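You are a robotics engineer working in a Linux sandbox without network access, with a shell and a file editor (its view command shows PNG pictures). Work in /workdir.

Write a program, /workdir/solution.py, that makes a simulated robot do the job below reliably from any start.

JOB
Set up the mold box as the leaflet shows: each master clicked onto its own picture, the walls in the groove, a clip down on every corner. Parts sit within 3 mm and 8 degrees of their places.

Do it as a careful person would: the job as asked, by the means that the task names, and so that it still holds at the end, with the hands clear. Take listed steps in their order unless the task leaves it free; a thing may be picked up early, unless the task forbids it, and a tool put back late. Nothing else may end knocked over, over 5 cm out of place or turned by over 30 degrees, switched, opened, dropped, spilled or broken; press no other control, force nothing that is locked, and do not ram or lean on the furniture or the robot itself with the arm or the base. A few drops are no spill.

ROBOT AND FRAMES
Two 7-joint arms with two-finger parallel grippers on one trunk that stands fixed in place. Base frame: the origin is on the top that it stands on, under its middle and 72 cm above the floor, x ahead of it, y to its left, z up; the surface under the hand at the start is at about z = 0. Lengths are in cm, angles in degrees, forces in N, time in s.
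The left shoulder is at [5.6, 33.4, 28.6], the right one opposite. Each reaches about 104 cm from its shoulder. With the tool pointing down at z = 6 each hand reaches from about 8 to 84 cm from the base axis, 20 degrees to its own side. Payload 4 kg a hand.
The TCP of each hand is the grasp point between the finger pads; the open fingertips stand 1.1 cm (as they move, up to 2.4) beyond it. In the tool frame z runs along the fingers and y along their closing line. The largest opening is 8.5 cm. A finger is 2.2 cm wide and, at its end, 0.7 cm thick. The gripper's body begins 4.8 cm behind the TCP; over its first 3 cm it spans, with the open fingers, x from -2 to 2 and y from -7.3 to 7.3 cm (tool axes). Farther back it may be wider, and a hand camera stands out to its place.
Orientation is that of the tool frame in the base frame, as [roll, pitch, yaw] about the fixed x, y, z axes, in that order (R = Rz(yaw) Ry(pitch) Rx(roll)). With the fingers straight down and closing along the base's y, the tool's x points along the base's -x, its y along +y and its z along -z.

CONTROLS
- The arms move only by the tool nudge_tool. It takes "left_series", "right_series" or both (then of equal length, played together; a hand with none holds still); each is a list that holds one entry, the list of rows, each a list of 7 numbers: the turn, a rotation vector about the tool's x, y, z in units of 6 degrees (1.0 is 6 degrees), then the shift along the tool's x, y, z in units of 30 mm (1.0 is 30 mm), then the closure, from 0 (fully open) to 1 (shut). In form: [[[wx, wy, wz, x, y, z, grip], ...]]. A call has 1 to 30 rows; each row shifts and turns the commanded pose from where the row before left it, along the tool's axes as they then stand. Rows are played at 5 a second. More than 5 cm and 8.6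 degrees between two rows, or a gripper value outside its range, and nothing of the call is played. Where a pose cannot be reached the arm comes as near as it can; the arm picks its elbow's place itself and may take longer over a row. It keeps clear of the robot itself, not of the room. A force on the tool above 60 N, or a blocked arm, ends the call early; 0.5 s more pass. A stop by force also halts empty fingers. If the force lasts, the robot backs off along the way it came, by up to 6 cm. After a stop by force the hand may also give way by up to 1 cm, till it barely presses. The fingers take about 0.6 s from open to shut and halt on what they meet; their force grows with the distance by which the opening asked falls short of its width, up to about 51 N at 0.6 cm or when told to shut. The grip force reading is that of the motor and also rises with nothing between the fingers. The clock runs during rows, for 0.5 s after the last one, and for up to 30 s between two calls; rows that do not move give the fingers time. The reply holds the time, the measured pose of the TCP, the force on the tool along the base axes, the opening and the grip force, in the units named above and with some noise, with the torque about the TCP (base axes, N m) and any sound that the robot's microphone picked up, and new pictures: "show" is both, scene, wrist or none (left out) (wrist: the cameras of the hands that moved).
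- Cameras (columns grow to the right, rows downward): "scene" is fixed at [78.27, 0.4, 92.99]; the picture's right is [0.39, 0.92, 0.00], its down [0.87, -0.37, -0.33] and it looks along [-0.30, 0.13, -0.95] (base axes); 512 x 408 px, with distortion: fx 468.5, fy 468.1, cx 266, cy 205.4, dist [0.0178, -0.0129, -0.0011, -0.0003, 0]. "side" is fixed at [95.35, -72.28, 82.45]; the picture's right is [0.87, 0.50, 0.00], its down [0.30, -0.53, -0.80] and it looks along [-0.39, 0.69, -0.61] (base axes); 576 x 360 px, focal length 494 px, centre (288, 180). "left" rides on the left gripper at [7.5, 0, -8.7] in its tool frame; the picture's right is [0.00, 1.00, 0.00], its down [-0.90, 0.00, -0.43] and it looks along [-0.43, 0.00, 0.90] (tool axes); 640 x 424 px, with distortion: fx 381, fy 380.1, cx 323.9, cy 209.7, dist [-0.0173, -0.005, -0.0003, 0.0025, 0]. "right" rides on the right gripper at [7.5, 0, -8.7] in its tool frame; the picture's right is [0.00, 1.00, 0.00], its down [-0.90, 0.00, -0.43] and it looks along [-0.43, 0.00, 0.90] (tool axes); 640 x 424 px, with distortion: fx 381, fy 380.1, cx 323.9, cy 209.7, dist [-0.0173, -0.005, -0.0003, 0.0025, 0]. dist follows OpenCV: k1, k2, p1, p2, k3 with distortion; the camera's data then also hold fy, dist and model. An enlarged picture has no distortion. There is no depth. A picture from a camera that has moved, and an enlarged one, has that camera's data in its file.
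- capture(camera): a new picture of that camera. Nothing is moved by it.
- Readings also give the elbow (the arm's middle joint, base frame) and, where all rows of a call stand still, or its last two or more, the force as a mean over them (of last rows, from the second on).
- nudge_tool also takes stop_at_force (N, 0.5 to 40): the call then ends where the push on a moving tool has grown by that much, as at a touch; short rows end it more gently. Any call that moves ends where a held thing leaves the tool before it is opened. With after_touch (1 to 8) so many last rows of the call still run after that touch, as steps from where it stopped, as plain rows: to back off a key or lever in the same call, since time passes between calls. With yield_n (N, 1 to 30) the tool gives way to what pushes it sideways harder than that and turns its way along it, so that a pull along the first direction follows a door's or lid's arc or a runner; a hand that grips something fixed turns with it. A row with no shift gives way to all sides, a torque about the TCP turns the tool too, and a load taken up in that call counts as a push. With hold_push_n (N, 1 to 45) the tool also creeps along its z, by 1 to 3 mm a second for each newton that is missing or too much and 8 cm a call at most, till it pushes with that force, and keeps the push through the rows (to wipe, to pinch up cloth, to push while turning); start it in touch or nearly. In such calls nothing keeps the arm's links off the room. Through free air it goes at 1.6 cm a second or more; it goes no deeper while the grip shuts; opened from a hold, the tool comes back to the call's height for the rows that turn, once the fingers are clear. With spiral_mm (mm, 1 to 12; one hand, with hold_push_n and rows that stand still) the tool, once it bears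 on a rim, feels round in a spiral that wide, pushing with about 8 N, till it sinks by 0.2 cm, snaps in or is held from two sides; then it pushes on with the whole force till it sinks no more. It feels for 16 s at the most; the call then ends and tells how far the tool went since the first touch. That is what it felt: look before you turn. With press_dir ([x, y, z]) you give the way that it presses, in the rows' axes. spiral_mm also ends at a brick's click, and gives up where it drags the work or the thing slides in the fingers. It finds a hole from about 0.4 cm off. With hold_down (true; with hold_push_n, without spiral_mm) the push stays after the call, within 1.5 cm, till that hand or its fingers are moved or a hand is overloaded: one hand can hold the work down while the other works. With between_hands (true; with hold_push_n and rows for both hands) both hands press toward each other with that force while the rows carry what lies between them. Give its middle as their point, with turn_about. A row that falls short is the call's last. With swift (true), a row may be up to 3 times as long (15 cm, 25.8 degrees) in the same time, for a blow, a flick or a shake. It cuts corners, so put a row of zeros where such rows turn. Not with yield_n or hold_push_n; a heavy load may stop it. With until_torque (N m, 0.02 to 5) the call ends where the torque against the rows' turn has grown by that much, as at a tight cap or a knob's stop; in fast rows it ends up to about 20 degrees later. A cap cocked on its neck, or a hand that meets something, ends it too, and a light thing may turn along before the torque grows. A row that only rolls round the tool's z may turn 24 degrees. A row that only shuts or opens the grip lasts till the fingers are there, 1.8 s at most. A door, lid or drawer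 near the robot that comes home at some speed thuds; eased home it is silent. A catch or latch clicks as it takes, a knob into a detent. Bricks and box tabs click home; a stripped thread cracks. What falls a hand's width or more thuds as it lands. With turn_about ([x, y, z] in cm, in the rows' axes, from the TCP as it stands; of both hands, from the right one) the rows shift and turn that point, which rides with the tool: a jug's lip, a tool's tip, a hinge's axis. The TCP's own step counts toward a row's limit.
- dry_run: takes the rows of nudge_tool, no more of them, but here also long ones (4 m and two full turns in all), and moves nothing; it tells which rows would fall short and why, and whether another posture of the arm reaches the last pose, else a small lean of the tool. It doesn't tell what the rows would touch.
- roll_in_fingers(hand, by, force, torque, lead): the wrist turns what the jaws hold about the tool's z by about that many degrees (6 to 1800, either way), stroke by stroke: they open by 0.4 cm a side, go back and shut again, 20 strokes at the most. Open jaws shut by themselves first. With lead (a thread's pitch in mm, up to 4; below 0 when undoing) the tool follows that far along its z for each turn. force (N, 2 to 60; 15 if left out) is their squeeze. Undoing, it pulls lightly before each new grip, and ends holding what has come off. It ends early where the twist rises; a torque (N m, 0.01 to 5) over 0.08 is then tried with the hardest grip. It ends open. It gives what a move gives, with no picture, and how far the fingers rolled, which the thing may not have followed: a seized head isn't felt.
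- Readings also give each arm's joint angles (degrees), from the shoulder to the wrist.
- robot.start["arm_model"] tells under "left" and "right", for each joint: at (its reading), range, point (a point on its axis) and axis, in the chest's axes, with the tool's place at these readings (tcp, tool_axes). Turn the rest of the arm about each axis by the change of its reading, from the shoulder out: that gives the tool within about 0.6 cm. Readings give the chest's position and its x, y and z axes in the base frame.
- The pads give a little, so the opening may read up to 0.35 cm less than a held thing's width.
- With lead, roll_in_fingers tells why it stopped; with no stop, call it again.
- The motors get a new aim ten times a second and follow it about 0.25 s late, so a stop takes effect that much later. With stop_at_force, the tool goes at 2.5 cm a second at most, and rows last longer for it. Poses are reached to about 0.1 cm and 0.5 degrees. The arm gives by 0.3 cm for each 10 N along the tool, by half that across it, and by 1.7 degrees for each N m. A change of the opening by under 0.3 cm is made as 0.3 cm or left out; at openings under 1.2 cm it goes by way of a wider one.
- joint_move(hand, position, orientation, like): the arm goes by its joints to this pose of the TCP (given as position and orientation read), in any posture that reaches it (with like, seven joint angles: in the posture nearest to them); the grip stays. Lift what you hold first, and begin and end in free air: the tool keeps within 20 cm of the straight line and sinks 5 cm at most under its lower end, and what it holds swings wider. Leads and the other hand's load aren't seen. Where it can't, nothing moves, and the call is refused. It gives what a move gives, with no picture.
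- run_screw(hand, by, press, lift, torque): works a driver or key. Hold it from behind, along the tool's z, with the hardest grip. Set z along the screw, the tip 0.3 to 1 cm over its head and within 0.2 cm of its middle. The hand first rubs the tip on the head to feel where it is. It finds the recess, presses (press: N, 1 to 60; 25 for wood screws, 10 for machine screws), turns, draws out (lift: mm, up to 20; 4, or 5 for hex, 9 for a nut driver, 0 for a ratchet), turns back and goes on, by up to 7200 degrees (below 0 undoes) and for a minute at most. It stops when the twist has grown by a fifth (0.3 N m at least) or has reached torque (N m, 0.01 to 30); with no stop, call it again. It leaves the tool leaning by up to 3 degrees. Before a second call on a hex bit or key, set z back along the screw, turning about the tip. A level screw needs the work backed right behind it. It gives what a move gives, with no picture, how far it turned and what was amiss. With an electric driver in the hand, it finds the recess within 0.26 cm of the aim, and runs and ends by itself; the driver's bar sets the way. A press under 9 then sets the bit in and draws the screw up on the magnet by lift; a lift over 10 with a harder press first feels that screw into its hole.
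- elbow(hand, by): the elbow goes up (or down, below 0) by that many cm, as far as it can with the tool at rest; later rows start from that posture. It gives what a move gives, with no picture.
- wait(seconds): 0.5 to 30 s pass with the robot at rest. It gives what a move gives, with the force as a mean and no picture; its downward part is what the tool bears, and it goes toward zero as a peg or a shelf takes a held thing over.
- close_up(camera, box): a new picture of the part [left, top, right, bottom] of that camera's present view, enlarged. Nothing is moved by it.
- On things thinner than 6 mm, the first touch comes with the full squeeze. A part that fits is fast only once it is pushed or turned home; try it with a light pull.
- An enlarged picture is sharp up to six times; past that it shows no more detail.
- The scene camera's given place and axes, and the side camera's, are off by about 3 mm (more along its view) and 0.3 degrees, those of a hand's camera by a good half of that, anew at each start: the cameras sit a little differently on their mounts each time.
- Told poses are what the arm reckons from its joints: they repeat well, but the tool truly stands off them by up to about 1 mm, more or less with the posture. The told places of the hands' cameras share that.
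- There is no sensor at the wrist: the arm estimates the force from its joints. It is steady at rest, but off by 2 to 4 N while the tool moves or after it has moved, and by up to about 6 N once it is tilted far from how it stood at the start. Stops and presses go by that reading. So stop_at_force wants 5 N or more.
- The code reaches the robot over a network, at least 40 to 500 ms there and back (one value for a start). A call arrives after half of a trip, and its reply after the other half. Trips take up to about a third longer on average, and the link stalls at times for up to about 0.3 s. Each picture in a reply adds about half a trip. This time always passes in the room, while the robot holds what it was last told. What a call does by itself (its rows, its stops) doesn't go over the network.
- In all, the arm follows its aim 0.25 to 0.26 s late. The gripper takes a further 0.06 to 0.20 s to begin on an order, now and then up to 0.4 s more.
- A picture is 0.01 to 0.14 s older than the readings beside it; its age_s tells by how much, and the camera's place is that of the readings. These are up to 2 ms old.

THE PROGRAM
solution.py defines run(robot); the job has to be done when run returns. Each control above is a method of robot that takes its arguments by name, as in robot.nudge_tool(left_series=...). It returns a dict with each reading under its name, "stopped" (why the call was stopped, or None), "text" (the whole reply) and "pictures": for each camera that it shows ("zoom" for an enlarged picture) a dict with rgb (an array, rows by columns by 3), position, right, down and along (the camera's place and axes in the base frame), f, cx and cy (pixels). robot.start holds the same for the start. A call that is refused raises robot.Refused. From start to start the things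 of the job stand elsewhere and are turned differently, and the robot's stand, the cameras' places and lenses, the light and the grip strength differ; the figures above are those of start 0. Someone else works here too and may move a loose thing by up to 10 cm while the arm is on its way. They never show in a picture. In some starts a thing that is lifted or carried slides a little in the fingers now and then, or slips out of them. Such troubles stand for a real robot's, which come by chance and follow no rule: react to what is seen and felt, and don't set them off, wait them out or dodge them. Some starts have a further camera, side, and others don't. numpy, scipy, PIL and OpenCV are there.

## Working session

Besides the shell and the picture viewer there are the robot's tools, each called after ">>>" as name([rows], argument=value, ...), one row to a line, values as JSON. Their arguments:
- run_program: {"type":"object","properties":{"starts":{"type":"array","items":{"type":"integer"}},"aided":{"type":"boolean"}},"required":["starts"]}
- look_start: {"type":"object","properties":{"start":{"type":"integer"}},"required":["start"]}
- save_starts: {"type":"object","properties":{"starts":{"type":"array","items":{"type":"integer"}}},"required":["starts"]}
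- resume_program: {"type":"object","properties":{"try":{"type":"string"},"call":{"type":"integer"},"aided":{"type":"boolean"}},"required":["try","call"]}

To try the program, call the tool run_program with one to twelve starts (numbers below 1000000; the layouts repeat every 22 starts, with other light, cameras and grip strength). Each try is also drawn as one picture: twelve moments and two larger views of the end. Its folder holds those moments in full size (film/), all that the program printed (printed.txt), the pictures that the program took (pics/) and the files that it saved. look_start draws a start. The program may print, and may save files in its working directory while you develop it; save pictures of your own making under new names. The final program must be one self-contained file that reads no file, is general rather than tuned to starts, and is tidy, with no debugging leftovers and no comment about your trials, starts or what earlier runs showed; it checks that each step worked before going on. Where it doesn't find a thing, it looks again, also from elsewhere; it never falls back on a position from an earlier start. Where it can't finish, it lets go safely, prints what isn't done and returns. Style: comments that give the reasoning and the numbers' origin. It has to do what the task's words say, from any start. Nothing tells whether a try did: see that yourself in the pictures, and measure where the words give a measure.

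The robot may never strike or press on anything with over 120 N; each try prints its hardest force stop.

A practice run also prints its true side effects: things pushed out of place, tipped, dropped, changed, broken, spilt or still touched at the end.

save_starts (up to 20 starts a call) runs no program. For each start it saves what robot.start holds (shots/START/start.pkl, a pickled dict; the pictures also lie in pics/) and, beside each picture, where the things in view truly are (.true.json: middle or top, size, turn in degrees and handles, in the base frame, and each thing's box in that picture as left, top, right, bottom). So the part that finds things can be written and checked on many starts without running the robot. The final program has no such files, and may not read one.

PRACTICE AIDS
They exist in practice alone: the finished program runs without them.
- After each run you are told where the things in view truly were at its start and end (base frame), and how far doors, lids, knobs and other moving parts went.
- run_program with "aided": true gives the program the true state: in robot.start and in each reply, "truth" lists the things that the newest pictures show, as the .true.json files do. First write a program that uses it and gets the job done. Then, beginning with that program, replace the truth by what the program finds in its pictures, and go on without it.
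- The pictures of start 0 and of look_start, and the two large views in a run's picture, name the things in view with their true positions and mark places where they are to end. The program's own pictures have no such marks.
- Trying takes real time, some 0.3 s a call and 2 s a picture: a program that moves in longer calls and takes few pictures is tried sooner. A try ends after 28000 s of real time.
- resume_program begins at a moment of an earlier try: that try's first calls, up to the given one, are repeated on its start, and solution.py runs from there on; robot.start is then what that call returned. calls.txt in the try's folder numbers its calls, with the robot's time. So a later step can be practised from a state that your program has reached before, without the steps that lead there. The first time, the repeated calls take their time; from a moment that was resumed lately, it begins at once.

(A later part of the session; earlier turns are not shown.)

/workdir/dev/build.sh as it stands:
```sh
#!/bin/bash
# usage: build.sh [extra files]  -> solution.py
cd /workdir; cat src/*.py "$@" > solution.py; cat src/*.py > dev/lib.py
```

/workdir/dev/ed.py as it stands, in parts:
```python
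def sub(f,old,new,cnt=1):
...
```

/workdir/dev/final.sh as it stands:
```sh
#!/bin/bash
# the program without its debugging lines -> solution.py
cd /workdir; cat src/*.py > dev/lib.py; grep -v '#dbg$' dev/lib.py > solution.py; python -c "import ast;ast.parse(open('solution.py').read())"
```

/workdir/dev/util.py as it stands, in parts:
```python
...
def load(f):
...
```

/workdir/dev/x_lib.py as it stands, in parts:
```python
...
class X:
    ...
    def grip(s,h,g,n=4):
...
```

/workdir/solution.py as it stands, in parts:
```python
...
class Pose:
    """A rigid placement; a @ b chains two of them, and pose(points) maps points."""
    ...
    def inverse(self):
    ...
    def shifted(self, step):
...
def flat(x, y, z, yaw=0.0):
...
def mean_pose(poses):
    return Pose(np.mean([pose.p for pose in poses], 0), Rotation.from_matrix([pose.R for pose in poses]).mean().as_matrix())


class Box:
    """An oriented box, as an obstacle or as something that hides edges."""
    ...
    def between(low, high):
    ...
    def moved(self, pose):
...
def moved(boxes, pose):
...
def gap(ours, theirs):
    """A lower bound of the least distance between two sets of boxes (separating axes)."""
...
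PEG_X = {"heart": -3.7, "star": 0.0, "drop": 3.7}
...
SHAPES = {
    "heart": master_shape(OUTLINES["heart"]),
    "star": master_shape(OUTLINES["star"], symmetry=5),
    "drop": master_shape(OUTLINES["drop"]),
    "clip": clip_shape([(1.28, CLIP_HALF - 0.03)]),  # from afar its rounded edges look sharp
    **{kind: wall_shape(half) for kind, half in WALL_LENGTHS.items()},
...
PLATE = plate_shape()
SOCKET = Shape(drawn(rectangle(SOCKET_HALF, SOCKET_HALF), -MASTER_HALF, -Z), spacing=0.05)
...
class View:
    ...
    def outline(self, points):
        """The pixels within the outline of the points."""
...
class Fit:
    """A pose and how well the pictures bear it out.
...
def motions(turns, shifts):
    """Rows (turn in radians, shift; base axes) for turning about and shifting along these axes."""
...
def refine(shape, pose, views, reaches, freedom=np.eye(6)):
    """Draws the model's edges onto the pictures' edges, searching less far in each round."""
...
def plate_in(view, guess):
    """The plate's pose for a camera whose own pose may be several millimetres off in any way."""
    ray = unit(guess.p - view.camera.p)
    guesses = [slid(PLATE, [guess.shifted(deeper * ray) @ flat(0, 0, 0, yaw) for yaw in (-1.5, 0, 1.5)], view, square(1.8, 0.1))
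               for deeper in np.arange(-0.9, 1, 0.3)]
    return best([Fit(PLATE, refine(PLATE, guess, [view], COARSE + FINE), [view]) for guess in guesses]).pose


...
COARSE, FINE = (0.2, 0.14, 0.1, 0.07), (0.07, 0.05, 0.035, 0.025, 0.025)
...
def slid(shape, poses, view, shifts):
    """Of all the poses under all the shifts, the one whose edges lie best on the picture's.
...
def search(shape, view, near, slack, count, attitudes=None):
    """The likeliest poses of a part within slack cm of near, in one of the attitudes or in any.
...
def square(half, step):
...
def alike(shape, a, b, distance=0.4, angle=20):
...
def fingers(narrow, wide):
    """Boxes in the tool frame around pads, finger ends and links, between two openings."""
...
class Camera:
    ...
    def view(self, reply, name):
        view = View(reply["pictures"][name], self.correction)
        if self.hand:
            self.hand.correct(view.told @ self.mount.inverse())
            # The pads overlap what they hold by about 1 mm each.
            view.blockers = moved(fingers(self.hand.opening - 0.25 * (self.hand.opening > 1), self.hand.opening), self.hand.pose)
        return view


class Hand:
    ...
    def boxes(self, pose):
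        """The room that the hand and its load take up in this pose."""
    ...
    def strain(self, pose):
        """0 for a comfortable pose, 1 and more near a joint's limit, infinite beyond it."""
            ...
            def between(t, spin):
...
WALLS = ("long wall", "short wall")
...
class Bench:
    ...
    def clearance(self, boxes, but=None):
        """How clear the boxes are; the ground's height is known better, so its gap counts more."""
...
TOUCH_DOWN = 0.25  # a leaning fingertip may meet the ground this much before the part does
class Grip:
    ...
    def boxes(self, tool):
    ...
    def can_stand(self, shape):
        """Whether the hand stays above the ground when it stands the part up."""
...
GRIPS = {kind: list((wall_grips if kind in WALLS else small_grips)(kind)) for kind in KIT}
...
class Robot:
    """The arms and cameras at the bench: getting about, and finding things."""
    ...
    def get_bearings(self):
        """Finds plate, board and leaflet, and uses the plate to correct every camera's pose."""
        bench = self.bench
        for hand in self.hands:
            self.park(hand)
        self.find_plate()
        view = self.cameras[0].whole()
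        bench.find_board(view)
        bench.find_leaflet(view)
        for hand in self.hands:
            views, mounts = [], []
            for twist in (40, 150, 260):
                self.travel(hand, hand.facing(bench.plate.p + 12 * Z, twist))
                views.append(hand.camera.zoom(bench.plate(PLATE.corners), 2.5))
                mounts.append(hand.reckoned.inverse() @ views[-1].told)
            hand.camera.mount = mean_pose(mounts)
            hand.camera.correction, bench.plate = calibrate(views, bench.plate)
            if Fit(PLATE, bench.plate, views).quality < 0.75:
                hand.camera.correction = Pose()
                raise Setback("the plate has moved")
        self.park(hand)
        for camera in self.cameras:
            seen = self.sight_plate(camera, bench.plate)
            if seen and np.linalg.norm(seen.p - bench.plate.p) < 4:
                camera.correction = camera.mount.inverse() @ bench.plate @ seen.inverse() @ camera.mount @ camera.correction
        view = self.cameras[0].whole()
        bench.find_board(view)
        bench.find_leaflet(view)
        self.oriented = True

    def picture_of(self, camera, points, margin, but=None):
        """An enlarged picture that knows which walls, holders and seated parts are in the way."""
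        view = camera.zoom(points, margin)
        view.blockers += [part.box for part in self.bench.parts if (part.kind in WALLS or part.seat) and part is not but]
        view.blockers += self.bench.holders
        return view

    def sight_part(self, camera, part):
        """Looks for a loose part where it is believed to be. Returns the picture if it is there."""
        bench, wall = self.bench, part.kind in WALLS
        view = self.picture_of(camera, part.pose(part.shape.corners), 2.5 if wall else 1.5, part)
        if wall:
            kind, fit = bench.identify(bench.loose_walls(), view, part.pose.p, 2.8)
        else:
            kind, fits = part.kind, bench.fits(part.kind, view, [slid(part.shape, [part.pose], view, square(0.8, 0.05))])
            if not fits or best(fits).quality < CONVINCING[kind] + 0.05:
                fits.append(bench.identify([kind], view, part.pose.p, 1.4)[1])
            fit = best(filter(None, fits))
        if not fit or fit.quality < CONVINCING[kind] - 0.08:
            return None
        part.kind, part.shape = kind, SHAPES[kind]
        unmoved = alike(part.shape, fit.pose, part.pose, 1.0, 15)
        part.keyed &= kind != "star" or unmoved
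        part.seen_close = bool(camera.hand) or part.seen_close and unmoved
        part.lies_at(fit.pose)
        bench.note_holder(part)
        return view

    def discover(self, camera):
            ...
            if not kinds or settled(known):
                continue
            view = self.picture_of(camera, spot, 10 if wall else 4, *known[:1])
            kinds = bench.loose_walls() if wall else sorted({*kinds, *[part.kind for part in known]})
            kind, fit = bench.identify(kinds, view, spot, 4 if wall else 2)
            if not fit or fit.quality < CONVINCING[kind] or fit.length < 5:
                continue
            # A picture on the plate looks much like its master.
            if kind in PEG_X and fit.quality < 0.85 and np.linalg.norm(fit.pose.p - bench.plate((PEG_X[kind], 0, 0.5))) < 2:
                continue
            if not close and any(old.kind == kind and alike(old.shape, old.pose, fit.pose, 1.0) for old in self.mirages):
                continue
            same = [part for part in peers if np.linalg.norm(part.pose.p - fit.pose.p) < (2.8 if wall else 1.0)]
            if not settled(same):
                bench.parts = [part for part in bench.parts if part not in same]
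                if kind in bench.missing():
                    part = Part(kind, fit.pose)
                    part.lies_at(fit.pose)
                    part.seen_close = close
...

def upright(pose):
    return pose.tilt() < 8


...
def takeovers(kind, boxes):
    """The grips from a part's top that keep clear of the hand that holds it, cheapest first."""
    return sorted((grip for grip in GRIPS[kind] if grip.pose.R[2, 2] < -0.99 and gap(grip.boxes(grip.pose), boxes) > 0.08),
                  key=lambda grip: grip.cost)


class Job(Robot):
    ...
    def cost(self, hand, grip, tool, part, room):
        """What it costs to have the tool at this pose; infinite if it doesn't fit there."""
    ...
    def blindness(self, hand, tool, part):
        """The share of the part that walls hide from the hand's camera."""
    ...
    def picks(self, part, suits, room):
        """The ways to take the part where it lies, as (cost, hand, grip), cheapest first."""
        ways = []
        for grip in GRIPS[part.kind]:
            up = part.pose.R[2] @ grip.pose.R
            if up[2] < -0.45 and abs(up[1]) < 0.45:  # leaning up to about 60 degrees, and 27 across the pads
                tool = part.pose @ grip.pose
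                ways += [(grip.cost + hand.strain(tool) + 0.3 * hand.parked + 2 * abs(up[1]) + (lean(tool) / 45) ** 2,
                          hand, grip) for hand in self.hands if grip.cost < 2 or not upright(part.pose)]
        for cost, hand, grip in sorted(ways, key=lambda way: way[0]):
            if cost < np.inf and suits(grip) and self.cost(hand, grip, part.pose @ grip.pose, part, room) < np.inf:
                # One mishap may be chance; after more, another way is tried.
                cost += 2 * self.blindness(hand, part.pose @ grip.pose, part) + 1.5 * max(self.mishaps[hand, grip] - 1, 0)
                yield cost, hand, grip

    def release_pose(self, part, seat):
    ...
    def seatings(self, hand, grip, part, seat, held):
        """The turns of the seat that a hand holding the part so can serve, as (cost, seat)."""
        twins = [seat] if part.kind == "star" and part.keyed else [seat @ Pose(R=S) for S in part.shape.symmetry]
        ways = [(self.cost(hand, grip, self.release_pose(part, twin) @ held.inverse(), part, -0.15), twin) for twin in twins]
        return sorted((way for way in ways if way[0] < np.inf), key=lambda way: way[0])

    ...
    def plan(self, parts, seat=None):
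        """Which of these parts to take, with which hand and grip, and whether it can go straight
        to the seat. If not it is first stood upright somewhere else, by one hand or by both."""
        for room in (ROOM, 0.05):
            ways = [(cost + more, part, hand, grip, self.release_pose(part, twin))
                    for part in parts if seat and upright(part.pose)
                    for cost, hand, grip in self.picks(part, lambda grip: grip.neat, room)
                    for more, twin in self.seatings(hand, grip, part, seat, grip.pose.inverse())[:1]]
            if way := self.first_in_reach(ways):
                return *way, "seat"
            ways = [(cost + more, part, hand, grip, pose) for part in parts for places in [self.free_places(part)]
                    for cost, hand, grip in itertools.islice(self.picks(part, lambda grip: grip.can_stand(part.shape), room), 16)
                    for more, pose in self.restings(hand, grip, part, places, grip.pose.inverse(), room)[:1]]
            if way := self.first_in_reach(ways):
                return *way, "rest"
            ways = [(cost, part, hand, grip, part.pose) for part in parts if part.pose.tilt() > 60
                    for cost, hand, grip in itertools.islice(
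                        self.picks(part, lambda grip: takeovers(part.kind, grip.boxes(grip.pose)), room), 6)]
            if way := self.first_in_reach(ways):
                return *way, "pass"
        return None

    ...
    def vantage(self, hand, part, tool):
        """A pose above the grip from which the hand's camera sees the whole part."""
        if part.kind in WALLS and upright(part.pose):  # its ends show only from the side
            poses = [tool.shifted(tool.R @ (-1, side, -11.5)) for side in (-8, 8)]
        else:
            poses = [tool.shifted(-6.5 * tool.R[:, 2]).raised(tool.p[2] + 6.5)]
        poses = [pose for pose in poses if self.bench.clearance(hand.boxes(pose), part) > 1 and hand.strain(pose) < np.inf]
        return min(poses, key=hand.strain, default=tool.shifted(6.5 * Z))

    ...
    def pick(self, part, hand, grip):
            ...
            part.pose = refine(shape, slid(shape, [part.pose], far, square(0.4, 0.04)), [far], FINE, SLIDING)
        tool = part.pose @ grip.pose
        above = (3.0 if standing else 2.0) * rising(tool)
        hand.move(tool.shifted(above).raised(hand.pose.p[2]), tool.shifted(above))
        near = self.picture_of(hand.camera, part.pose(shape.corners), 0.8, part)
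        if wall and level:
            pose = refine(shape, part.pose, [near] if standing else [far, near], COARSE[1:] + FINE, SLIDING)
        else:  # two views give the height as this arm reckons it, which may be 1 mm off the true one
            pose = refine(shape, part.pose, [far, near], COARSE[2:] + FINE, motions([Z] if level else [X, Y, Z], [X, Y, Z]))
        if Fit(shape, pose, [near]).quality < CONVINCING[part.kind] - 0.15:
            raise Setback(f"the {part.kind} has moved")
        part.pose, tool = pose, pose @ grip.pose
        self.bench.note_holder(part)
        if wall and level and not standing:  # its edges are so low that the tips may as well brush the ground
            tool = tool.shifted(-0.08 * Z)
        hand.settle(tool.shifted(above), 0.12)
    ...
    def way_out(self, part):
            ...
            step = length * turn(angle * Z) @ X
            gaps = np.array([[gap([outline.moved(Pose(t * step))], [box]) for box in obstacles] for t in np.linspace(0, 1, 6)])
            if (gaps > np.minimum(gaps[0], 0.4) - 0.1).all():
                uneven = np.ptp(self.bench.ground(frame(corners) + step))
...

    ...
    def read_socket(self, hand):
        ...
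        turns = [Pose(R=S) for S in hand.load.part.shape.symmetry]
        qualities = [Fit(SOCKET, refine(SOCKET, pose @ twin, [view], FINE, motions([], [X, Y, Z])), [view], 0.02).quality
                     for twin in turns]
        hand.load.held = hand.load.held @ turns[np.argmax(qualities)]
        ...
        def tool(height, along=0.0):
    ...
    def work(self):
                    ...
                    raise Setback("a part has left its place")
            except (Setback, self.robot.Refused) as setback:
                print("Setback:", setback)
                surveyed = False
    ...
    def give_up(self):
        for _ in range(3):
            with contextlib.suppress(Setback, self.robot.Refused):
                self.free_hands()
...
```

```bash
cd /workdir && sed -n 850,1185p solution.py
```

```text
WALLS = ("long wall", "short wall")
# The share of a model's edges that a true fit finds. Walls show fewer, being translucent.
CONVINCING = {"star": 0.75, "heart": 0.75, "drop": 0.75, "clip": 0.68, "long wall": 0.5, "short wall": 0.5}
UNSURE = 0.35  # the share of teal pixels that speaks neither for nor against a wall
HUES = {"heart": -10, "clip": 29, "star": 53, "drop": 222}  # pink, orange, yellow and blue
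LEAFLET_LEAN = Pose(R=turn(-27 * X))  # about its lower edge, which is the x axis of its frame
LEAFLET = Box.between((-21.5, -0.8, 0), (21.5, 1.5, 30.2)).moved(LEAFLET_LEAN)
TABLE = Box.between((0, -100, -10), (120, 100, 0))
PLATE_BOX = Box.between((*PLATE_HALF, 0), (-PLATE_HALF[0], -PLATE_HALF[1], BOARD_TOP - PLATE_TOP))
HOLDER = Box.between((-2.9, -0.8, -WALL_HALF), (2.9, 0.8, 1.4 - WALL_HALF))  # in its wall's frame


def tealness(image):
    red, green, blue = np.moveaxis(image, 2, 0)
    return np.minimum(green, blue) - red - 0.5 * abs(blue - green)


def has_hue(hue, kind):
    return abs((hue - HUES[kind] + 180) % 360 - 180) < 18


class Part:
    def __init__(self, kind, pose):
        self.kind, self.shape, self.pose = kind, SHAPES[kind], pose
        self.seat = None  # its pose in the plate's frame, once it has been put in place
        self.home = False  # whether it has also been pressed down, where that is needed
        self.keyed = kind != "star"  # whether it is known how its socket is turned
        self.seen_close = False

    @property
    def box(self):
        return self.shape.box.moved(self.pose)

    def lies_at(self, pose):
        """Takes on a pose that was seen, in the turn nearest to the last, but a wall top up."""
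        self.pose = self.shape.nearest_twin(pose, self.pose)
        if self.kind in WALLS and self.pose.tilt() > 91:
            self.pose = self.pose @ Pose(R=turn(180 * X))


class Bench:
    """Where the things on the table are believed to be."""

    def __init__(self):
        self.plate = self.board = self.leaflet = None
        self.parts, self.holders = [], []

    @property
    def loose(self):
        return [part for part in self.parts if not part.seat]

    def seated(self, kinds=KIT):
        return [part for part in self.parts if part.seat and part.kind in kinds]

    def loose_walls(self):
        """The kinds of wall that aren't all in the groove."""
        return [kind for kind in WALLS if len(self.seated([kind])) < KIT[kind]]

    def missing(self):
        return [kind for kind, count in KIT.items() if sum(part.kind == kind for part in self.parts) < count]

    def note_holder(self, part):
        """A wall that stands on the board stands in a holder, which stays there."""
        if part.kind in WALLS and part.pose.tilt() < 10 and abs(part.pose.p[2] - BOARD_TOP - WALL_HALF) < 0.3:
            holder = HOLDER.moved(part.pose)
            self.holders = [holder] + [other for other in self.holders if gap([holder], [other]) > 0]

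    def ground(self, points):
        """The height of plate, board or table under the points; rims count for the lower one."""
        heights = np.zeros(len(points))
        for pose, half, top in ((self.board, BOARD_HALF, BOARD_TOP), (self.plate, PLATE_HALF, PLATE_TOP)):
            heights[(abs(pose.inverse()(points)[:, :2]) < np.subtract(half, 0.5)).all(1)] = top
        return heights

    def hover(self, shape, pose):
        """How far the part is above the ground."""
        corners = pose(shape.corners)
        return (corners[:, 2] - self.ground(corners)).min()

    def grounded(self, shape, pose, eye):
        """The pose slid along the line of sight until the part touches the ground."""
        ray = pose.p - eye
        for _ in range(2):
            pose = pose.shifted(-ray * self.hover(shape, pose) / ray[2])
        return pose

    def obstacles(self, but=None):
        """Everything that stands on the table or the board."""
        return [PLATE_BOX.moved(self.plate), LEAFLET.moved(self.leaflet), *self.holders,
                *[part.box for part in self.parts if part is not but]]

    def clearance(self, boxes, but=None):
        """How clear the boxes are; the ground's height is known better, so its gap counts more."""
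        return min(3 * gap(boxes, [TABLE, BOARD.box.moved(self.board), PLATE_BOX.moved(self.plate)]),
                   gap(boxes, self.obstacles(but)[1:]))

    def put_plate(self, pose):
        self.plate = pose
        for part in self.seated():
            part.pose = pose @ part.seat

    def find_plate(self, view):
        """Roughly where the white plate is, anywhere in reach."""
        return scan(view, view.smooth.min(2), np.vstack([border(6.9, 5.15), border(4.8, 3.0)]), border(9.2, 7.4),
                    lattice(np.arange(20, 75, 0.7), np.arange(-40, 40, 0.7), PLATE_TOP), range(0, 180, 6))

    def find_board(self, view):
        """The board lies round the plate, and is bluer than the wooden table."""
        board = scan(view, view.smooth[..., 2] / (view.smooth[..., 0] + 1), border(29.3, 15.3), border(31, 17),
                     square(12, 0.6) + (*self.plate.p[:2], BOARD_TOP),
                     heading(self.plate.R[:, 0]) + np.arange(-15, 16, 1.5))
        self.board = refine(BOARD, board, [view], (0.5, 0.4, 0.3, 0.2, 0.2), SLIDING)

    def find_leaflet(self, view):
        """The white leaflet leans back from the board's long edge that is nearer the robot."""
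        def margin(half_width, bottom):
            return LEAFLET_LEAN([(x, 0, bottom) for x in np.linspace(-half_width, half_width, 16)]
                                + [(s * half_width, 0, z) for s in (-1, 1) for z in np.arange(2, 16, 1.5)])

        front = self.board @ flat(0, 0, 0, 0 if self.board.R[:, 1] @ self.board.p < 0 else 180)
        white = cv2.morphologyEx(view.smooth.min(2), cv2.MORPH_CLOSE, np.ones((5, 5)))
        self.leaflet = scan(view, white, margin(20.3, 0.7), margin(22, -1),
                            front(lattice(np.arange(-22, 22, 0.7), np.arange(15, 34, 0.7), -BOARD_TOP)),
                            heading(front.R[:, 0]) + np.arange(-16, 17, 2))

    def fits(self, kind, view, guesses):
        """The fits near the guesses, for a part that rests on something.

        A picture tells a part's distance only to about 2 %. Within that the part is taken to
        touch the ground, and to lie flat unless a tilted pose fits clearly better.
        """
        shape, eye, fits = SHAPES[kind], view.camera.p, []
        for guess in guesses:
            if kind in WALLS and abs(guess.R[2]).max() > 0.9999:
                guess = self.grounded(shape, guess, eye)
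                pose = slid(shape, [Pose(guess.p, turn(yaw * Z) @ guess.R) for yaw in np.arange(-4, 4.1, 1)],
                            view, square(0.4, 0.05))
            else:
                pose = refine(shape, guess, [view], COARSE + FINE)
            up = max((*pose.R.T, *-pose.R.T), key=lambda axis: axis[2])
            hover, doubt = self.hover(shape, pose), 0.15 + 0.025 * np.linalg.norm(pose.p - eye)
            if angle_between(up, Z) < 25:
                level = self.grounded(shape, Pose(pose.p, turn(swing(up, Z)) @ pose.R), eye)
                fits.append(Fit(shape, refine(shape, level, [view], COARSE[2:] + FINE, SLIDING), [view]))
                fits[-1].merit += 0.05 * fits[-1].length
            if abs(hover) < doubt and angle_between(up, Z) > (20 if kind in WALLS else 9):
                fits.append(Fit(shape, pose, [view]))
                fits[-1].pose = self.grounded(shape, pose, eye)
            elif doubt < hover < 7:
                fits.append(Fit(shape, pose, [view]))
                fits[-1].merit -= 0.1 * fits[-1].length
        return [fit for fit in fits if self.credible(kind, view, fit.pose)]

    def credible(self, kind, view, pose):
        """A fit doesn't count if it is mostly hidden, goes through something else, or has the
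        wrong colour. A glossy top may glare white; a master still differs from all around it."""
        shape, solid = SHAPES[kind], [PLATE_BOX.moved(self.plate), *[part.box for part in self.seated(WALLS)]]
        if kind in WALLS:
            return gap([shape.box.moved(pose)], solid) > -0.4
        solid += self.holders + [part.box for part in self.loose if part.kind in WALLS]
        inside = pose(0.7 * shape.points)
        shown = view.shows(inside) & ~view.falls_on([LEAFLET.moved(self.leaflet)], inside)
        if shown.mean() < 0.4 or gap([Box(pose, (0.3, 0.3, 0.3))], solid) < 0:
            return False
        colours = view.sample(view.project(inside[shown])[None])
        hue, saturation, value = cv2.cvtColor(colours, cv2.COLOR_RGB2HSV)[0].T
        around = view.smooth[view.outline(pose(1.4 * shape.corners)) & ~view.outline(pose(1.1 * shape.corners))]
        blends = np.linalg.norm(around - np.median(colours[0], axis=0), axis=1) < 16  # grey levels
        return ((has_hue(hue, kind) | (saturation < 0.25) & (value > 170)).mean() > 0.6
                and (kind == "clip" or blends.sum() < 0.15 * len(blends)))

    def identify(self, kinds, view, near, slack):
        """Which of the kinds lies within slack of near, and how, as (kind, fit).

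        A tilted pane can look like any other, so walls are first tried standing and lying flat.
        Edge-on, their length shows mainly in how much of the teal patch they cover; an empty
        holder has much the same edges, but isn't teal.
        """
        def lying(tilt, yaws):
            return [turn(yaw * Z) @ turn(tilt * X) for yaw in yaws]

        found = []
        rounds = [[(near, None), *[(near, lying(tilt, range(0, 360, 8))) for tilt in (0, 90, 180)]]]
        if kinds[0] in WALLS:
            rounds = [[(view.on_level(view.project(near), BOARD_TOP + height), lying(tilt, range(0, 180, 3)))
                       for tilt, height in ((0, WALL_HALF), (90, 0.25))], [(near, None)]]
            panes = self.panes(view)
        for searches in rounds:
            for kind, (middle, attitudes) in itertools.product(kinds, searches):
                shape = SHAPES[kind]
                for fit in self.fits(kind, view, search(shape, view, middle, slack, 2 + (kind in WALLS) if attitudes else 8, attitudes)):
                    if kind in WALLS:
                        share, area = view.cover(panes, fit.pose(shape.corners))
                        fit.merit += 6 * (share - UNSURE) * area
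                        if share < UNSURE + 0.05:
                            continue
                    found.append((kind, fit))
            kind, fit = max(found, key=lambda pair: pair[1].merit, default=(None, None))
            if fit and fit.quality > CONVINCING[kind]:
                break
        return kind, fit

    def panes(self, view, but=None):
        """How much each pixel looks like a wall that isn't yet accounted for: teal, or glaring."""
        image = view.smooth * self.white_balance(view)
        glare = (image.mean(2) / 25 - 5) * ~view.outline(self.plate(PLATE.corners))
        panes = np.clip(np.maximum(tealness(image) / 8, glare), 0, 1)
        for part in self.seated(WALLS):
            if part is not but:
                panes[view.outline(part.pose(part.shape.corners))] = UNSURE
        return panes

    def white_balance(self, view):
        """The factors that turn the board into a grey of 100."""
        points = self.board(lattice(np.arange(-29, 29, 0.5), np.arange(-15, 15, 0.5), 0))
        points = points[view.shows(points) & (self.ground(points) == BOARD_TOP)]
        colours = view.sample(view.project(points)[None])[0] if len(points) > 50 else view.smooth.reshape(-1, 3)
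        return 100 / np.maximum(np.median(colours, axis=0), 1)

    def spots(self, view):
        """Places in a wide picture that stand out from the surface around them, as (place,
        whether it is like a wall): first the walls, then the rest with the likeliest first."""
        xs, ys = np.arange(-42, 42, 0.25), np.arange(-26, 26, 0.25)
        points = self.board(lattice(xs, ys, 1.0))
        grid = points.reshape(len(xs), len(ys), 3)
        image = view.sample(view.project(grid), view.rgb) * self.white_balance(view)

        def on(boxes):
            return view.falls_on([Box(box.pose, box.half + 0.4) for box in boxes], points).reshape(grid.shape[:2])

        valid = view.shows(points).reshape(grid.shape[:2]) & ~on([LEAFLET.moved(self.leaflet)])
        valid = cv2.erode(valid.astype(np.uint8), np.ones((5, 5), np.uint8))
        teal = valid * (tealness(image) > 6) * ~on([part.box for part in self.seated(WALLS)])
        _, _, stats, middles = cv2.connectedComponentsWithStats(cv2.morphologyEx(teal, cv2.MORPH_CLOSE, np.ones((5, 5))))
        for area, (column, row) in sorted(zip(stats[1:, 4], middles[1:].tolist()), reverse=True)[:8]:
            if area > 25:
                yield view.on_level(view.project(grid[int(row), int(column)]), BOARD_TOP + WALL_HALF), True
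        # A part differs from its surroundings in every direction, which edges and strips don't.
        # The wider ring is for two clips that touch.
        image = cv2.GaussianBlur(image, (0, 0), 1.5)
        salience = np.max([np.min([np.linalg.norm(image - np.roll(image, shift, (0, 1)), axis=2)
                                   for shift in arc((0, 0), radius / 0.25, 0, 346).round().astype(int)], 0) / radius
                           for radius in (2.3, 4.2)], 0)
        salience[on(self.obstacles())] *= 0.2  # what is known already comes last
        salience = cv2.GaussianBlur(salience, (0, 0), 2.5) * valid
        hue, saturation, _ = np.moveaxis(cv2.cvtColor(image, cv2.COLOR_RGB2HSV), 2, 0)
        promise = salience * (0.3 + saturation * np.any([has_hue(hue, kind) for kind in HUES], 0))
        peaks = (salience == cv2.dilate(salience, np.ones((9, 9)))) & (salience > 1.5)
        for spot in grid[peaks][np.argsort(-promise[peaks])[:16]]:
            yield spot, False


# ---------------------------------------------------------------------------------- grips

# The lines along which a part sits steadily between the pads: an angle, and a point on the
# line. They meet two points against one, a flat against a curve, or two flats or curves.
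STEADY_PINCHES = {
    "heart": [(90, (0, 0)), (0, (0, 0.535)), (-41, (-0.69, 0.535)), (41, (0.69, 0.535))],
    "star": [(90 + 72 * i, (0, 0)) for i in range(5)],
    "drop": [(90, (0, 0)), (0, (0, -0.4)), (25, (0, -0.4)), (-25, (0, -0.4))],
    "clip": [(0, (0, 0)), (90, (0, 0))],
}
SPARE = 0.45  # between each open pad and the part, at the least
TOUCH_DOWN = 0.25  # a leaning fingertip may meet the ground this much before the part does


class Grip:
    """A pose of the tool in a part's frame. Only a neat one serves to put the part in place."""

    def __init__(self, shape, middle, across, along, reach, shift, cost, neat=False):
        spans = shape.corners @ across
        self.width = np.ptp(spans)
        R = np.c_[np.cross(across, along), across, along]
        middle = middle + across * ((spans.max() + spans.min()) / 2 - middle @ across)
        self.pose = Pose(middle + R @ (shift, 0, reach - fingertip(self.width)), R)
        self.cost, self.neat = cost, neat

    def boxes(self, tool):
        return moved(fingers(self.width, self.width + 2 * SPARE) + HAND_BODY, tool)

    def can_stand(self, shape):
        """Whether the hand stays above the ground when it stands the part up."""
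        tool = stood(shape, self.pose) @ self.pose
        return tool.R[2, 2] < -0.5 and gap(self.boxes(tool), [Box.between((-99, -99, -99), (99, 99, -TOUCH_DOWN))]) > 0.11


def stood(shape, tool):
    """How a part is put down on the ground, for this pose of the tool in its frame. Where the
    hand would have to lean far, the part is left tipped by up to 20 degrees, and settles flat."""
    excess = np.clip(angle_between(tool.R[:, 2], -Z) - 25, 0, 20)
    pose = Pose(R=turn(excess * unit(np.cross(tool.R[:, 2], -Z))))
    return pose.shifted(-pose(shape.corners)[:, 2].min() * Z)


def small_grips(kind):
    """Pinches across a master or clip, from all round, with the fingertips by reach beyond its
    middle. The deepest leaves them 3 mm above a master's base, or 9 mm below a clip's top."""
    pinches = [(angle, point, 0) for angle, point in STEADY_PINCHES[kind]]
    if kind != "clip":
        pinches += [(angle, (0, 0), 2) for angle in range(5, 180, 15)]
    deepest = 0.1 if kind == "clip" else 0.25
    for (angle, point, cost), lean, sign, less in itertools.product(
            pinches, range(-165, 181, 15), (-1, 1), (0, 0.15, 0.35)):
        across = sign * turn(angle * Z) @ X
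        for shift in (0,) if lean % 180 == 0 else (0, -0.4, 0.4):
            yield Grip(SHAPES[kind], np.array([*point, 0.0]), across, turn(lean * across) @ -Z, deepest - less,
                       shift, cost + 4 * less + abs(shift), neat=cost == lean == 0 and less < 0.2)


def wall_grips(kind):
    """Pinches of a wall's faces from its top edge, and of its edges for when it lies flat."""
    shape = SHAPES[kind]
    for sign, x in itertools.product((-1, 1), (0, -1, 1, -2, 2)):
        yield Grip(shape, np.array([x, 0, WALL_HALF]), sign * Y, -Z, 2.2, 0, abs(x), neat=abs(x) < 2)
        for along in (-Y, Y):
            yield Grip(shape, np.array([1.1 * x, 0, 0]), sign * Z, along, 0.13, 0, 1)


GRIPS = {kind: list((wall_grips if kind in WALLS else small_grips)(kind)) for kind in KIT}

# Where each part belongs in the plate's frame, in the leaflet's order. The star goes first
# because it may have to be held any way round, for which it needs room on both sides.
WALL_Z = WALL_HALF - GROOVE_DEPTH
SEATS = ([(kind, flat(PEG_X[kind], 0, MASTER_HALF)) for kind in ("star", "heart", "drop")]
         + [("long wall", flat(0, s * GROOVE_Y, WALL_Z)) for s in (-1, 1)]
         + [("short wall", flat(s * GROOVE_X, 0, WALL_Z, 90)) for s in (-1, 1)]
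         + [("clip", flat(x, y, WALL_Z + WALL_HALF - CLIP_SLOT + CLIP_HALF)) for x, y in rectangle(GROOVE_X, GROOVE_Y)])
CLIP_LEFT_TO_PRESS = 0.45  # a wall passes under one finger, so a clip is let go this far above its seat


class Load:
    """A part in a hand."""

    def __init__(self, part, held, width, grip):
        self.part, self.held, self.width, self.grip = part, held, width, grip
```

```bash
cd /workdir && sed -n 1658,1742p solution.py
```

```text
                ways.append((min(gaps[-1].min(), 3.5) - 0.1 * length - 3 * uneven, angle, step))
        return max(ways)[2] if ways else None

    def drag(self, part):
        """Slides a part that can't be gripped where it lies, with the shut fingertips on top of it."""
        step = self.way_out(part)
        if step is None or part.kind in WALLS and upright(part.pose) or self.bench.hover(part.shape, part.pose) > 1.5:
            return False
        top = np.array([*part.pose.p[:2], part.pose(part.shape.corners)[:, 2].max() + fingertip(0)])
        ways = [(hand.strain(tool) + hand.strain(tool.shifted(step)), hand, tool)
                for hand in self.hands for twist in range(40, 281, 20) for tool in [hand.facing(top, twist)]
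                if self.bench.clearance(moved(fingers(0, 0) + HAND_BODY, tool), part) > 0
                and self.bench.clearance(moved(fingers(0, 0) + HAND_BODY, tool.shifted(step)), part) > 0]
        cost, hand, tool = min(ways, key=lambda way: way[0], default=(np.inf, None, None))
        if cost == np.inf:
            return False
        hand.jaws(0)
        self.travel(hand, tool.shifted(1.5 * Z))
        hand.feel(Pose(part.pose.p + (fingertip(0) - 0.3) * Z, tool.R))
        hand.play(rows_through(hand.path([hand.pose.shifted(step)], 0.5), hand.closure), hold_push_n=8)
        hand.move(hand.pose.shifted(3 * Z), step=1.5)
        part.pose = part.pose.shifted(step)
        return True

    # Letting go

    def ease(self, hand):
        """Takes the push off the tool, which would otherwise spring down when it lets go."""
        for _ in range(4):
            push = hand.reading("wrist_force")[2]
            if push < 6:
                break
            hand.move(hand.pose.shifted((push - 3) / STIFFNESS * Z))

    def let_go(self, hand):
        if hand.load:
            self.ease(hand)
            hand.load.part.pose, hand.load = hand.pose @ hand.load.held, None
        hand.jaws(hand.opening + 2 * SPARE + 0.1)
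        hand.move(hand.pose.shifted(3.5 * rising(hand.pose)), step=1.5)

    def rest(self, hand):
        """Stands the load upright on a free part of the board, or a wall in a holder."""
        load, part = hand.load, hand.load.part
        ways = self.restings(hand, load.grip, part, self.free_places(part), load.held, -0.5)
        roomy = self.restings(hand, load.grip, part, self.free_places(part), load.held, ROOM)
        if not ways:
            raise Setback(f"there is no place to put the {part.kind} down")
        pose = (roomy or ways)[0][1]
        self.travel(hand, (pose @ load.held.inverse()).shifted(3 * Z))
        self.check_load(hand)
        tool = pose @ load.held.inverse()
        hand.settle(tool.shifted(2.8 * Z), 0.06 if part.kind in WALLS else 0.15)
        hand.feel(tool.shifted(-0.5 * Z), 6)
        if part.kind in WALLS and hand.pose.p[2] > tool.p[2] + 1.2:  # on the holder's rim
            hand.stay(5, hold_push_n=8, spiral_mm=3)
        self.let_go(hand)
        part.pose = pose.levelled().shifted(-self.bench.hover(part.shape, pose.levelled()) * Z)

    # Both hands

    def meet(self, giver, offers):
        """Holds the load out so that the other hand can be in one of the offered poses (given in
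        the part's frame), and brings that hand to 6 cm short of it. Returns that offer's index."""
        taker, load, ways = self.other(giver), giver.load, []
        middle = np.array([max(self.bench.board.p[0] + 3, 50), np.clip(self.bench.board.p[1], -8, 8), 0])
        for height, slant, yaw in itertools.product((16, 19, 24), (90, 45, 0), range(0, 360, 15)):
            R = tool_axes(yaw, -taker.outward * slant * X)
            for index, offer in enumerate(offers):
                pose = Pose(middle + height * Z, R @ offer.R.T)
                ours, theirs = pose @ load.held.inverse(), pose @ offer
                if ours.R[2, 2] < 0.2 and ours.R[1, 2] * giver.outward < 0.1:
                    ways.append((giver.strain(ours) + taker.strain(theirs) + height / 4, index, ours,
                                 theirs.shifted(-6 * theirs.R[:, 2])))
        obstacles = [OVER_ALL, LEAFLET.moved(self.bench.leaflet)]
        ways = (way for way in sorted(ways, key=lambda way: way[0])
                if way[0] < np.inf and gap(giver.boxes(way[2]) + taker.boxes(way[3]), obstacles) > 1)
        for _, index, ours, theirs in itertools.islice(ways, 40):
            if giver.can_pass(*self.route(giver, ours)) and taker.can_pass(theirs, alone=True):
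                self.travel(giver, ours)
                self.check_load(giver)
                self.travel(taker, theirs.shifted(-6 * theirs.R[:, 2]), alone=False)
                taker.move(theirs)
                return index
        raise Setback("the hands find no way to meet")
```

```bash
cd /workdir && for d in runs/02[5-9]_* runs/03*; do [ -f $d/log.txt ] && echo "$d $(grep -c 'spot side' $d/log.txt) $(grep -c 'spot left\|spot right' $d/log.txt)"; done | awk '$2>0||$3>0' | head -50; ls shots | wc -l; python - <<'E'
import pickle,glob
n=[f for f in glob.glob('/workdir/shots/*/start.pkl') if 'side' not in pickle.load(open(f,'rb'))['pictures']]
print(len(n), n[:5])
E
cat dev/ed.py
```

```text
runs/029_start1013 1 0
runs/029_start1019 1 0
runs/030_start1024 1 8
runs/030_start1030 32 36
40
0 []
def sub(f,old,new,cnt=1):
    s=open(f).read(); assert old in s,(f,old); open(f,'w').write(s.replace(old,new) if cnt==0 else s.replace(old,new,cnt))
def cut(f,a,b,new):
    s=open(f).read(); i=s.index(a); j=s.index(b,i); open(f,'w').write(s[:i]+new+s[j:])
P='src/10_pose.py';M='src/20_shapes.py';V='src/30_vision.py'; R='src/40_robot.py'; B='src/50_bench.py'; G='src/60_grips.py'; S='src/70_survey.py'; J='src/80_job.py'
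```

```bash
cd /workdir && cp -r src /tmp/src_c8 && cat > /tmp/e.py <<'E'
from ed import *
sub(P,'''    return Pose(np.mean([pose.p for pose in poses], 0), Rotation.from_matrix([pose.R for pose in poses]).mean().as_matrix())''',
'''    return Pose(np.mean([pose.p for pose in poses], 0),
                Rotation.from_matrix([pose.R for pose in poses]).mean().as_matrix())''')
sub(V,'''    guesses = [slid(PLATE, [guess.shifted(deeper * ray) @ flat(0, 0, 0, yaw) for yaw in (-1.5, 0, 1.5)], view, square(1.8, 0.1))
               for deeper in np.arange(-0.9, 1, 0.3)]''',
'''    guesses = [slid(PLATE, [guess.shifted(deeper * ray) @ flat(0, 0, 0, yaw) for yaw in (-1.5, 0, 1.5)],
                    view, square(1.8, 0.1)) for deeper in np.arange(-0.9, 1, 0.3)]''')
sub(R,'''            # The pads overlap what they hold by about 1 mm each.
            view.blockers = moved(fingers(self.hand.opening - 0.25 * (self.hand.opening > 1), self.hand.opening), self.hand.pose)''',
'''            opening = self.hand.opening  # the pads overlap what they hold by about 1 mm each
            view.blockers = moved(fingers(opening - 0.25 * (opening > 1), opening), self.hand.pose)''')
sub(B,'''                shape = SHAPES[kind]
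                for fit in self.fits(kind, view, search(shape, view, middle, slack, 2 + (kind in WALLS) if attitudes else 8, attitudes)):''',
'''                shape, count = SHAPES[kind], 2 + (kind in WALLS) if attitudes else 8
                for fit in self.fits(kind, view, search(shape, view, middle, slack, count, attitudes)):''')
sub(B,'''        _, _, stats, middles = cv2.connectedComponentsWithStats(cv2.morphologyEx(teal, cv2.MORPH_CLOSE, np.ones((5, 5))))''',
'''        teal = cv2.morphologyEx(teal, cv2.MORPH_CLOSE, np.ones((5, 5)))
        _, _, stats, middles = cv2.connectedComponentsWithStats(teal)''')
sub(G,'''        return tool.R[2, 2] < -0.5 and gap(self.boxes(tool), [Box.between((-99, -99, -99), (99, 99, -TOUCH_DOWN))]) > 0.11''',
'''        ground = Box.between((-99, -99, -99), (99, 99, -TOUCH_DOWN))
        return tool.R[2, 2] < -0.5 and gap(self.boxes(tool), [ground]) > 0.11''')
sub(S,'''                camera.correction = camera.mount.inverse() @ bench.plate @ seen.inverse() @ camera.mount @ camera.correction''',
'''                true = bench.plate @ seen.inverse() @ camera.mount @ camera.correction
                camera.correction = camera.mount.inverse() @ true''')
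sub(S,'''        view.blockers += [part.box for part in self.bench.parts if (part.kind in WALLS or part.seat) and part is not but]''',
'''        view.blockers += [part.box for part in self.bench.parts
                          if (part.kind in WALLS or part.seat) and part is not but]''')
sub(S,'''            kind, fits = part.kind, bench.fits(part.kind, view, [slid(part.shape, [part.pose], view, square(0.8, 0.05))])''',
'''            kind = part.kind
            fits = bench.fits(kind, view, [slid(part.shape, [part.pose], view, square(0.8, 0.05))])''')
sub(S,'''            if kind in PEG_X and fit.quality < 0.85 and np.linalg.norm(fit.pose.p - bench.plate((PEG_X[kind], 0, 0.5))) < 2:
                continue
            if not close and any(old.kind == kind and alike(old.shape, old.pose, fit.pose, 1.0) for old in self.mirages):''',
'''            if (kind in PEG_X and fit.quality < 0.85
                    and np.linalg.norm(fit.pose.p - bench.plate((PEG_X[kind], 0, 0.5))) < 2):
                continue
            if not close and any(old.kind == kind and alike(old.shape, old.pose, fit.pose, 1.0)
                                 for old in self.mirages):''')
sub(J,'''    return sorted((grip for grip in GRIPS[kind] if grip.pose.R[2, 2] < -0.99 and gap(grip.boxes(grip.pose), boxes) > 0.08),
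                  key=lambda grip: grip.cost)''',
'''    grips = [grip for grip in GRIPS[kind] if grip.pose.R[2, 2] < -0.99 and gap(grip.boxes(grip.pose), boxes) > 0.08]
    return sorted(grips, key=lambda grip: grip.cost)''')
sub(J,'''                # One mishap may be chance; after more, another way is tried.
                cost += 2 * self.blindness(hand, part.pose @ grip.pose, part) + 1.5 * max(self.mishaps[hand, grip] - 1, 0)''',
'''                cost += 2 * self.blindness(hand, part.pose @ grip.pose, part)
                cost += 1.5 * max(self.mishaps[hand, grip] - 1, 0)  # one may be chance; after more, try another way''')
sub(J,'''        ways = [(self.cost(hand, grip, self.release_pose(part, twin) @ held.inverse(), part, -0.15), twin) for twin in twins]''',
'''        ways = [(self.cost(hand, grip, self.release_pose(part, twin) @ held.inverse(), part, -0.15), twin)
                for twin in twins]''')
sub(J,'''                    for cost, hand, grip in itertools.islice(self.picks(part, lambda grip: grip.can_stand(part.shape), room), 16)''',
'''                    for cost, hand, grip in itertools.islice(
                        self.picks(part, lambda grip: grip.can_stand(part.shape), room), 16)''')
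sub(J,'''        poses = [pose for pose in poses if self.bench.clearance(hand.boxes(pose), part) > 1 and hand.strain(pose) < np.inf]''',
'''        poses = [pose for pose in poses
                 if self.bench.clearance(hand.boxes(pose), part) > 1 and hand.strain(pose) < np.inf]''')
sub(J,'''            pose = refine(shape, part.pose, [far, near], COARSE[2:] + FINE, motions([Z] if level else [X, Y, Z], [X, Y, Z]))''',
'''            freedom = motions([Z] if level else [X, Y, Z], [X, Y, Z])
            pose = refine(shape, part.pose, [far, near], COARSE[2:] + FINE, freedom)''')
sub(J,'''            gaps = np.array([[gap([outline.moved(Pose(t * step))], [box]) for box in obstacles] for t in np.linspace(0, 1, 6)])''',
'''            gaps = np.array([[gap([outline.moved(Pose(t * step))], [box]) for box in obstacles]
                             for t in np.linspace(0, 1, 6)])''')
sub(J,'''        qualities = [Fit(SOCKET, refine(SOCKET, pose @ twin, [view], FINE, motions([], [X, Y, Z])), [view], 0.02).quality
                     for twin in turns]''',
'''        sockets = [refine(SOCKET, pose @ twin, [view], FINE, motions([], [X, Y, Z])) for twin in turns]
        qualities = [Fit(SOCKET, socket, [view], 0.02).quality for socket in sockets]''')
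sub(J,'''            except (Setback, self.robot.Refused) as setback:
                print("Setback:", setback)''','''            except (*SETBACKS, self.robot.Refused) as setback:
                print("Setback:", setback)''')
sub(J,'''contextlib.suppress(Setback, self.robot.Refused)''','''contextlib.suppress(*SETBACKS, self.robot.Refused)''')
sub(J,'''

def upright(pose):''','''# A picture that shows next to nothing of a thing leaves a fit without data, which is a setback too.
SETBACKS = (Setback, ValueError, cv2.error)


def upright(pose):''')
s=open(B).read(); print(repr(s[:30]))
if not s.startswith('\n\n'): open(B,'w').write('\n'+s)
E
PYTHONPATH=dev:$PYTHONPATH python /tmp/e.py && dev/final.sh && python /tmp/unused.py; awk 'length>120{print FILENAME": "FNR": "length": "$0}' solution.py; grep -n -B3 -A1 '^# ------' solution.py | head -70; grep -n -B6 -A4 '^SETBACKS' solution.py
cat > /tmp/noside.py <<'E'

_ri = Robot.__init__
def _init(self, robot):
    _ri(self, robot); self.cameras = self.cameras[:1]
Robot.__init__ = _init
SETBACKS = (Setback,)
E
dev/build.sh dev/debug.py /tmp/noside.py
```

```text
'\n# ---------------------------'
unused def __matmul__
unused def __call__
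no self use find_plate
no self use ease
no self use press
undefined set()
line lengths Counter({100: 80, 110: 41, 120: 1})
15-from scipy.spatial.transform import Rotation
16-
17-
18:# ---------------------------------------------------------------------------------- poses
19-
--
133-    return (abs(axes @ (pb - pa)[..., None])[..., 0] - reach).max(2).min()
134-
135-
136:# --------------------------------------------------------------------------------- models
137-# All sizes were measured in enlarged pictures from a calibrated hand camera.
--
316-BOARD = Shape(loft(*[ring(rectangle(*BOARD_HALF), z) for z in (-BOARD_TOP, 0)]), spacing=1.5)
317-
318-
319:# --------------------------------------------------------------------------------- vision
320-
--
618-    return kept
619-
620-
621:# ---------------------------------------------------------------------------------- robot
622-
--
846-        self.stay(3)
847-
848-
849:# ---------------------------------------------------------------------------------- bench
850-
--
1102-            yield spot, False
1103-
1104-
1105:# ---------------------------------------------------------------------------------- grips
1106-
--
1188-        self.part, self.held, self.width, self.grip = part, held, width, grip
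1189-
1190-
1191:# -------------------------------------------------------------------------- moving about
1192-
--
1428-        return np.linalg.norm(fit.pose.p - pose.p) if found else np.inf
1429-
1430-
1431:# -------------------------------------------------------------------------------- the job
1432-
1437-MOST_GOES = 20  # for one seat; a part that has fallen among others takes up to five to bring back
1438-# How far off its seat a part may show. A wall can lean by 4 degrees in the groove, 3 mm at its top.
1439-IN_PLACE = {kind: 0.5 if kind in WALLS else 0.3 for kind in KIT}
1440-# A clip that is only set on can rock by 15 degrees; pressing squares it.
1441-NEARLY_IN_PLACE = {**IN_PLACE, "clip": 0.6}
1442-# A picture that shows next to nothing of a thing leaves a fit without data, which is a setback too.
1443:SETBACKS = (Setback, ValueError, cv2.error)
1444-
1445-
1446-def upright(pose):
1447-    return pose.tilt() < 8
```

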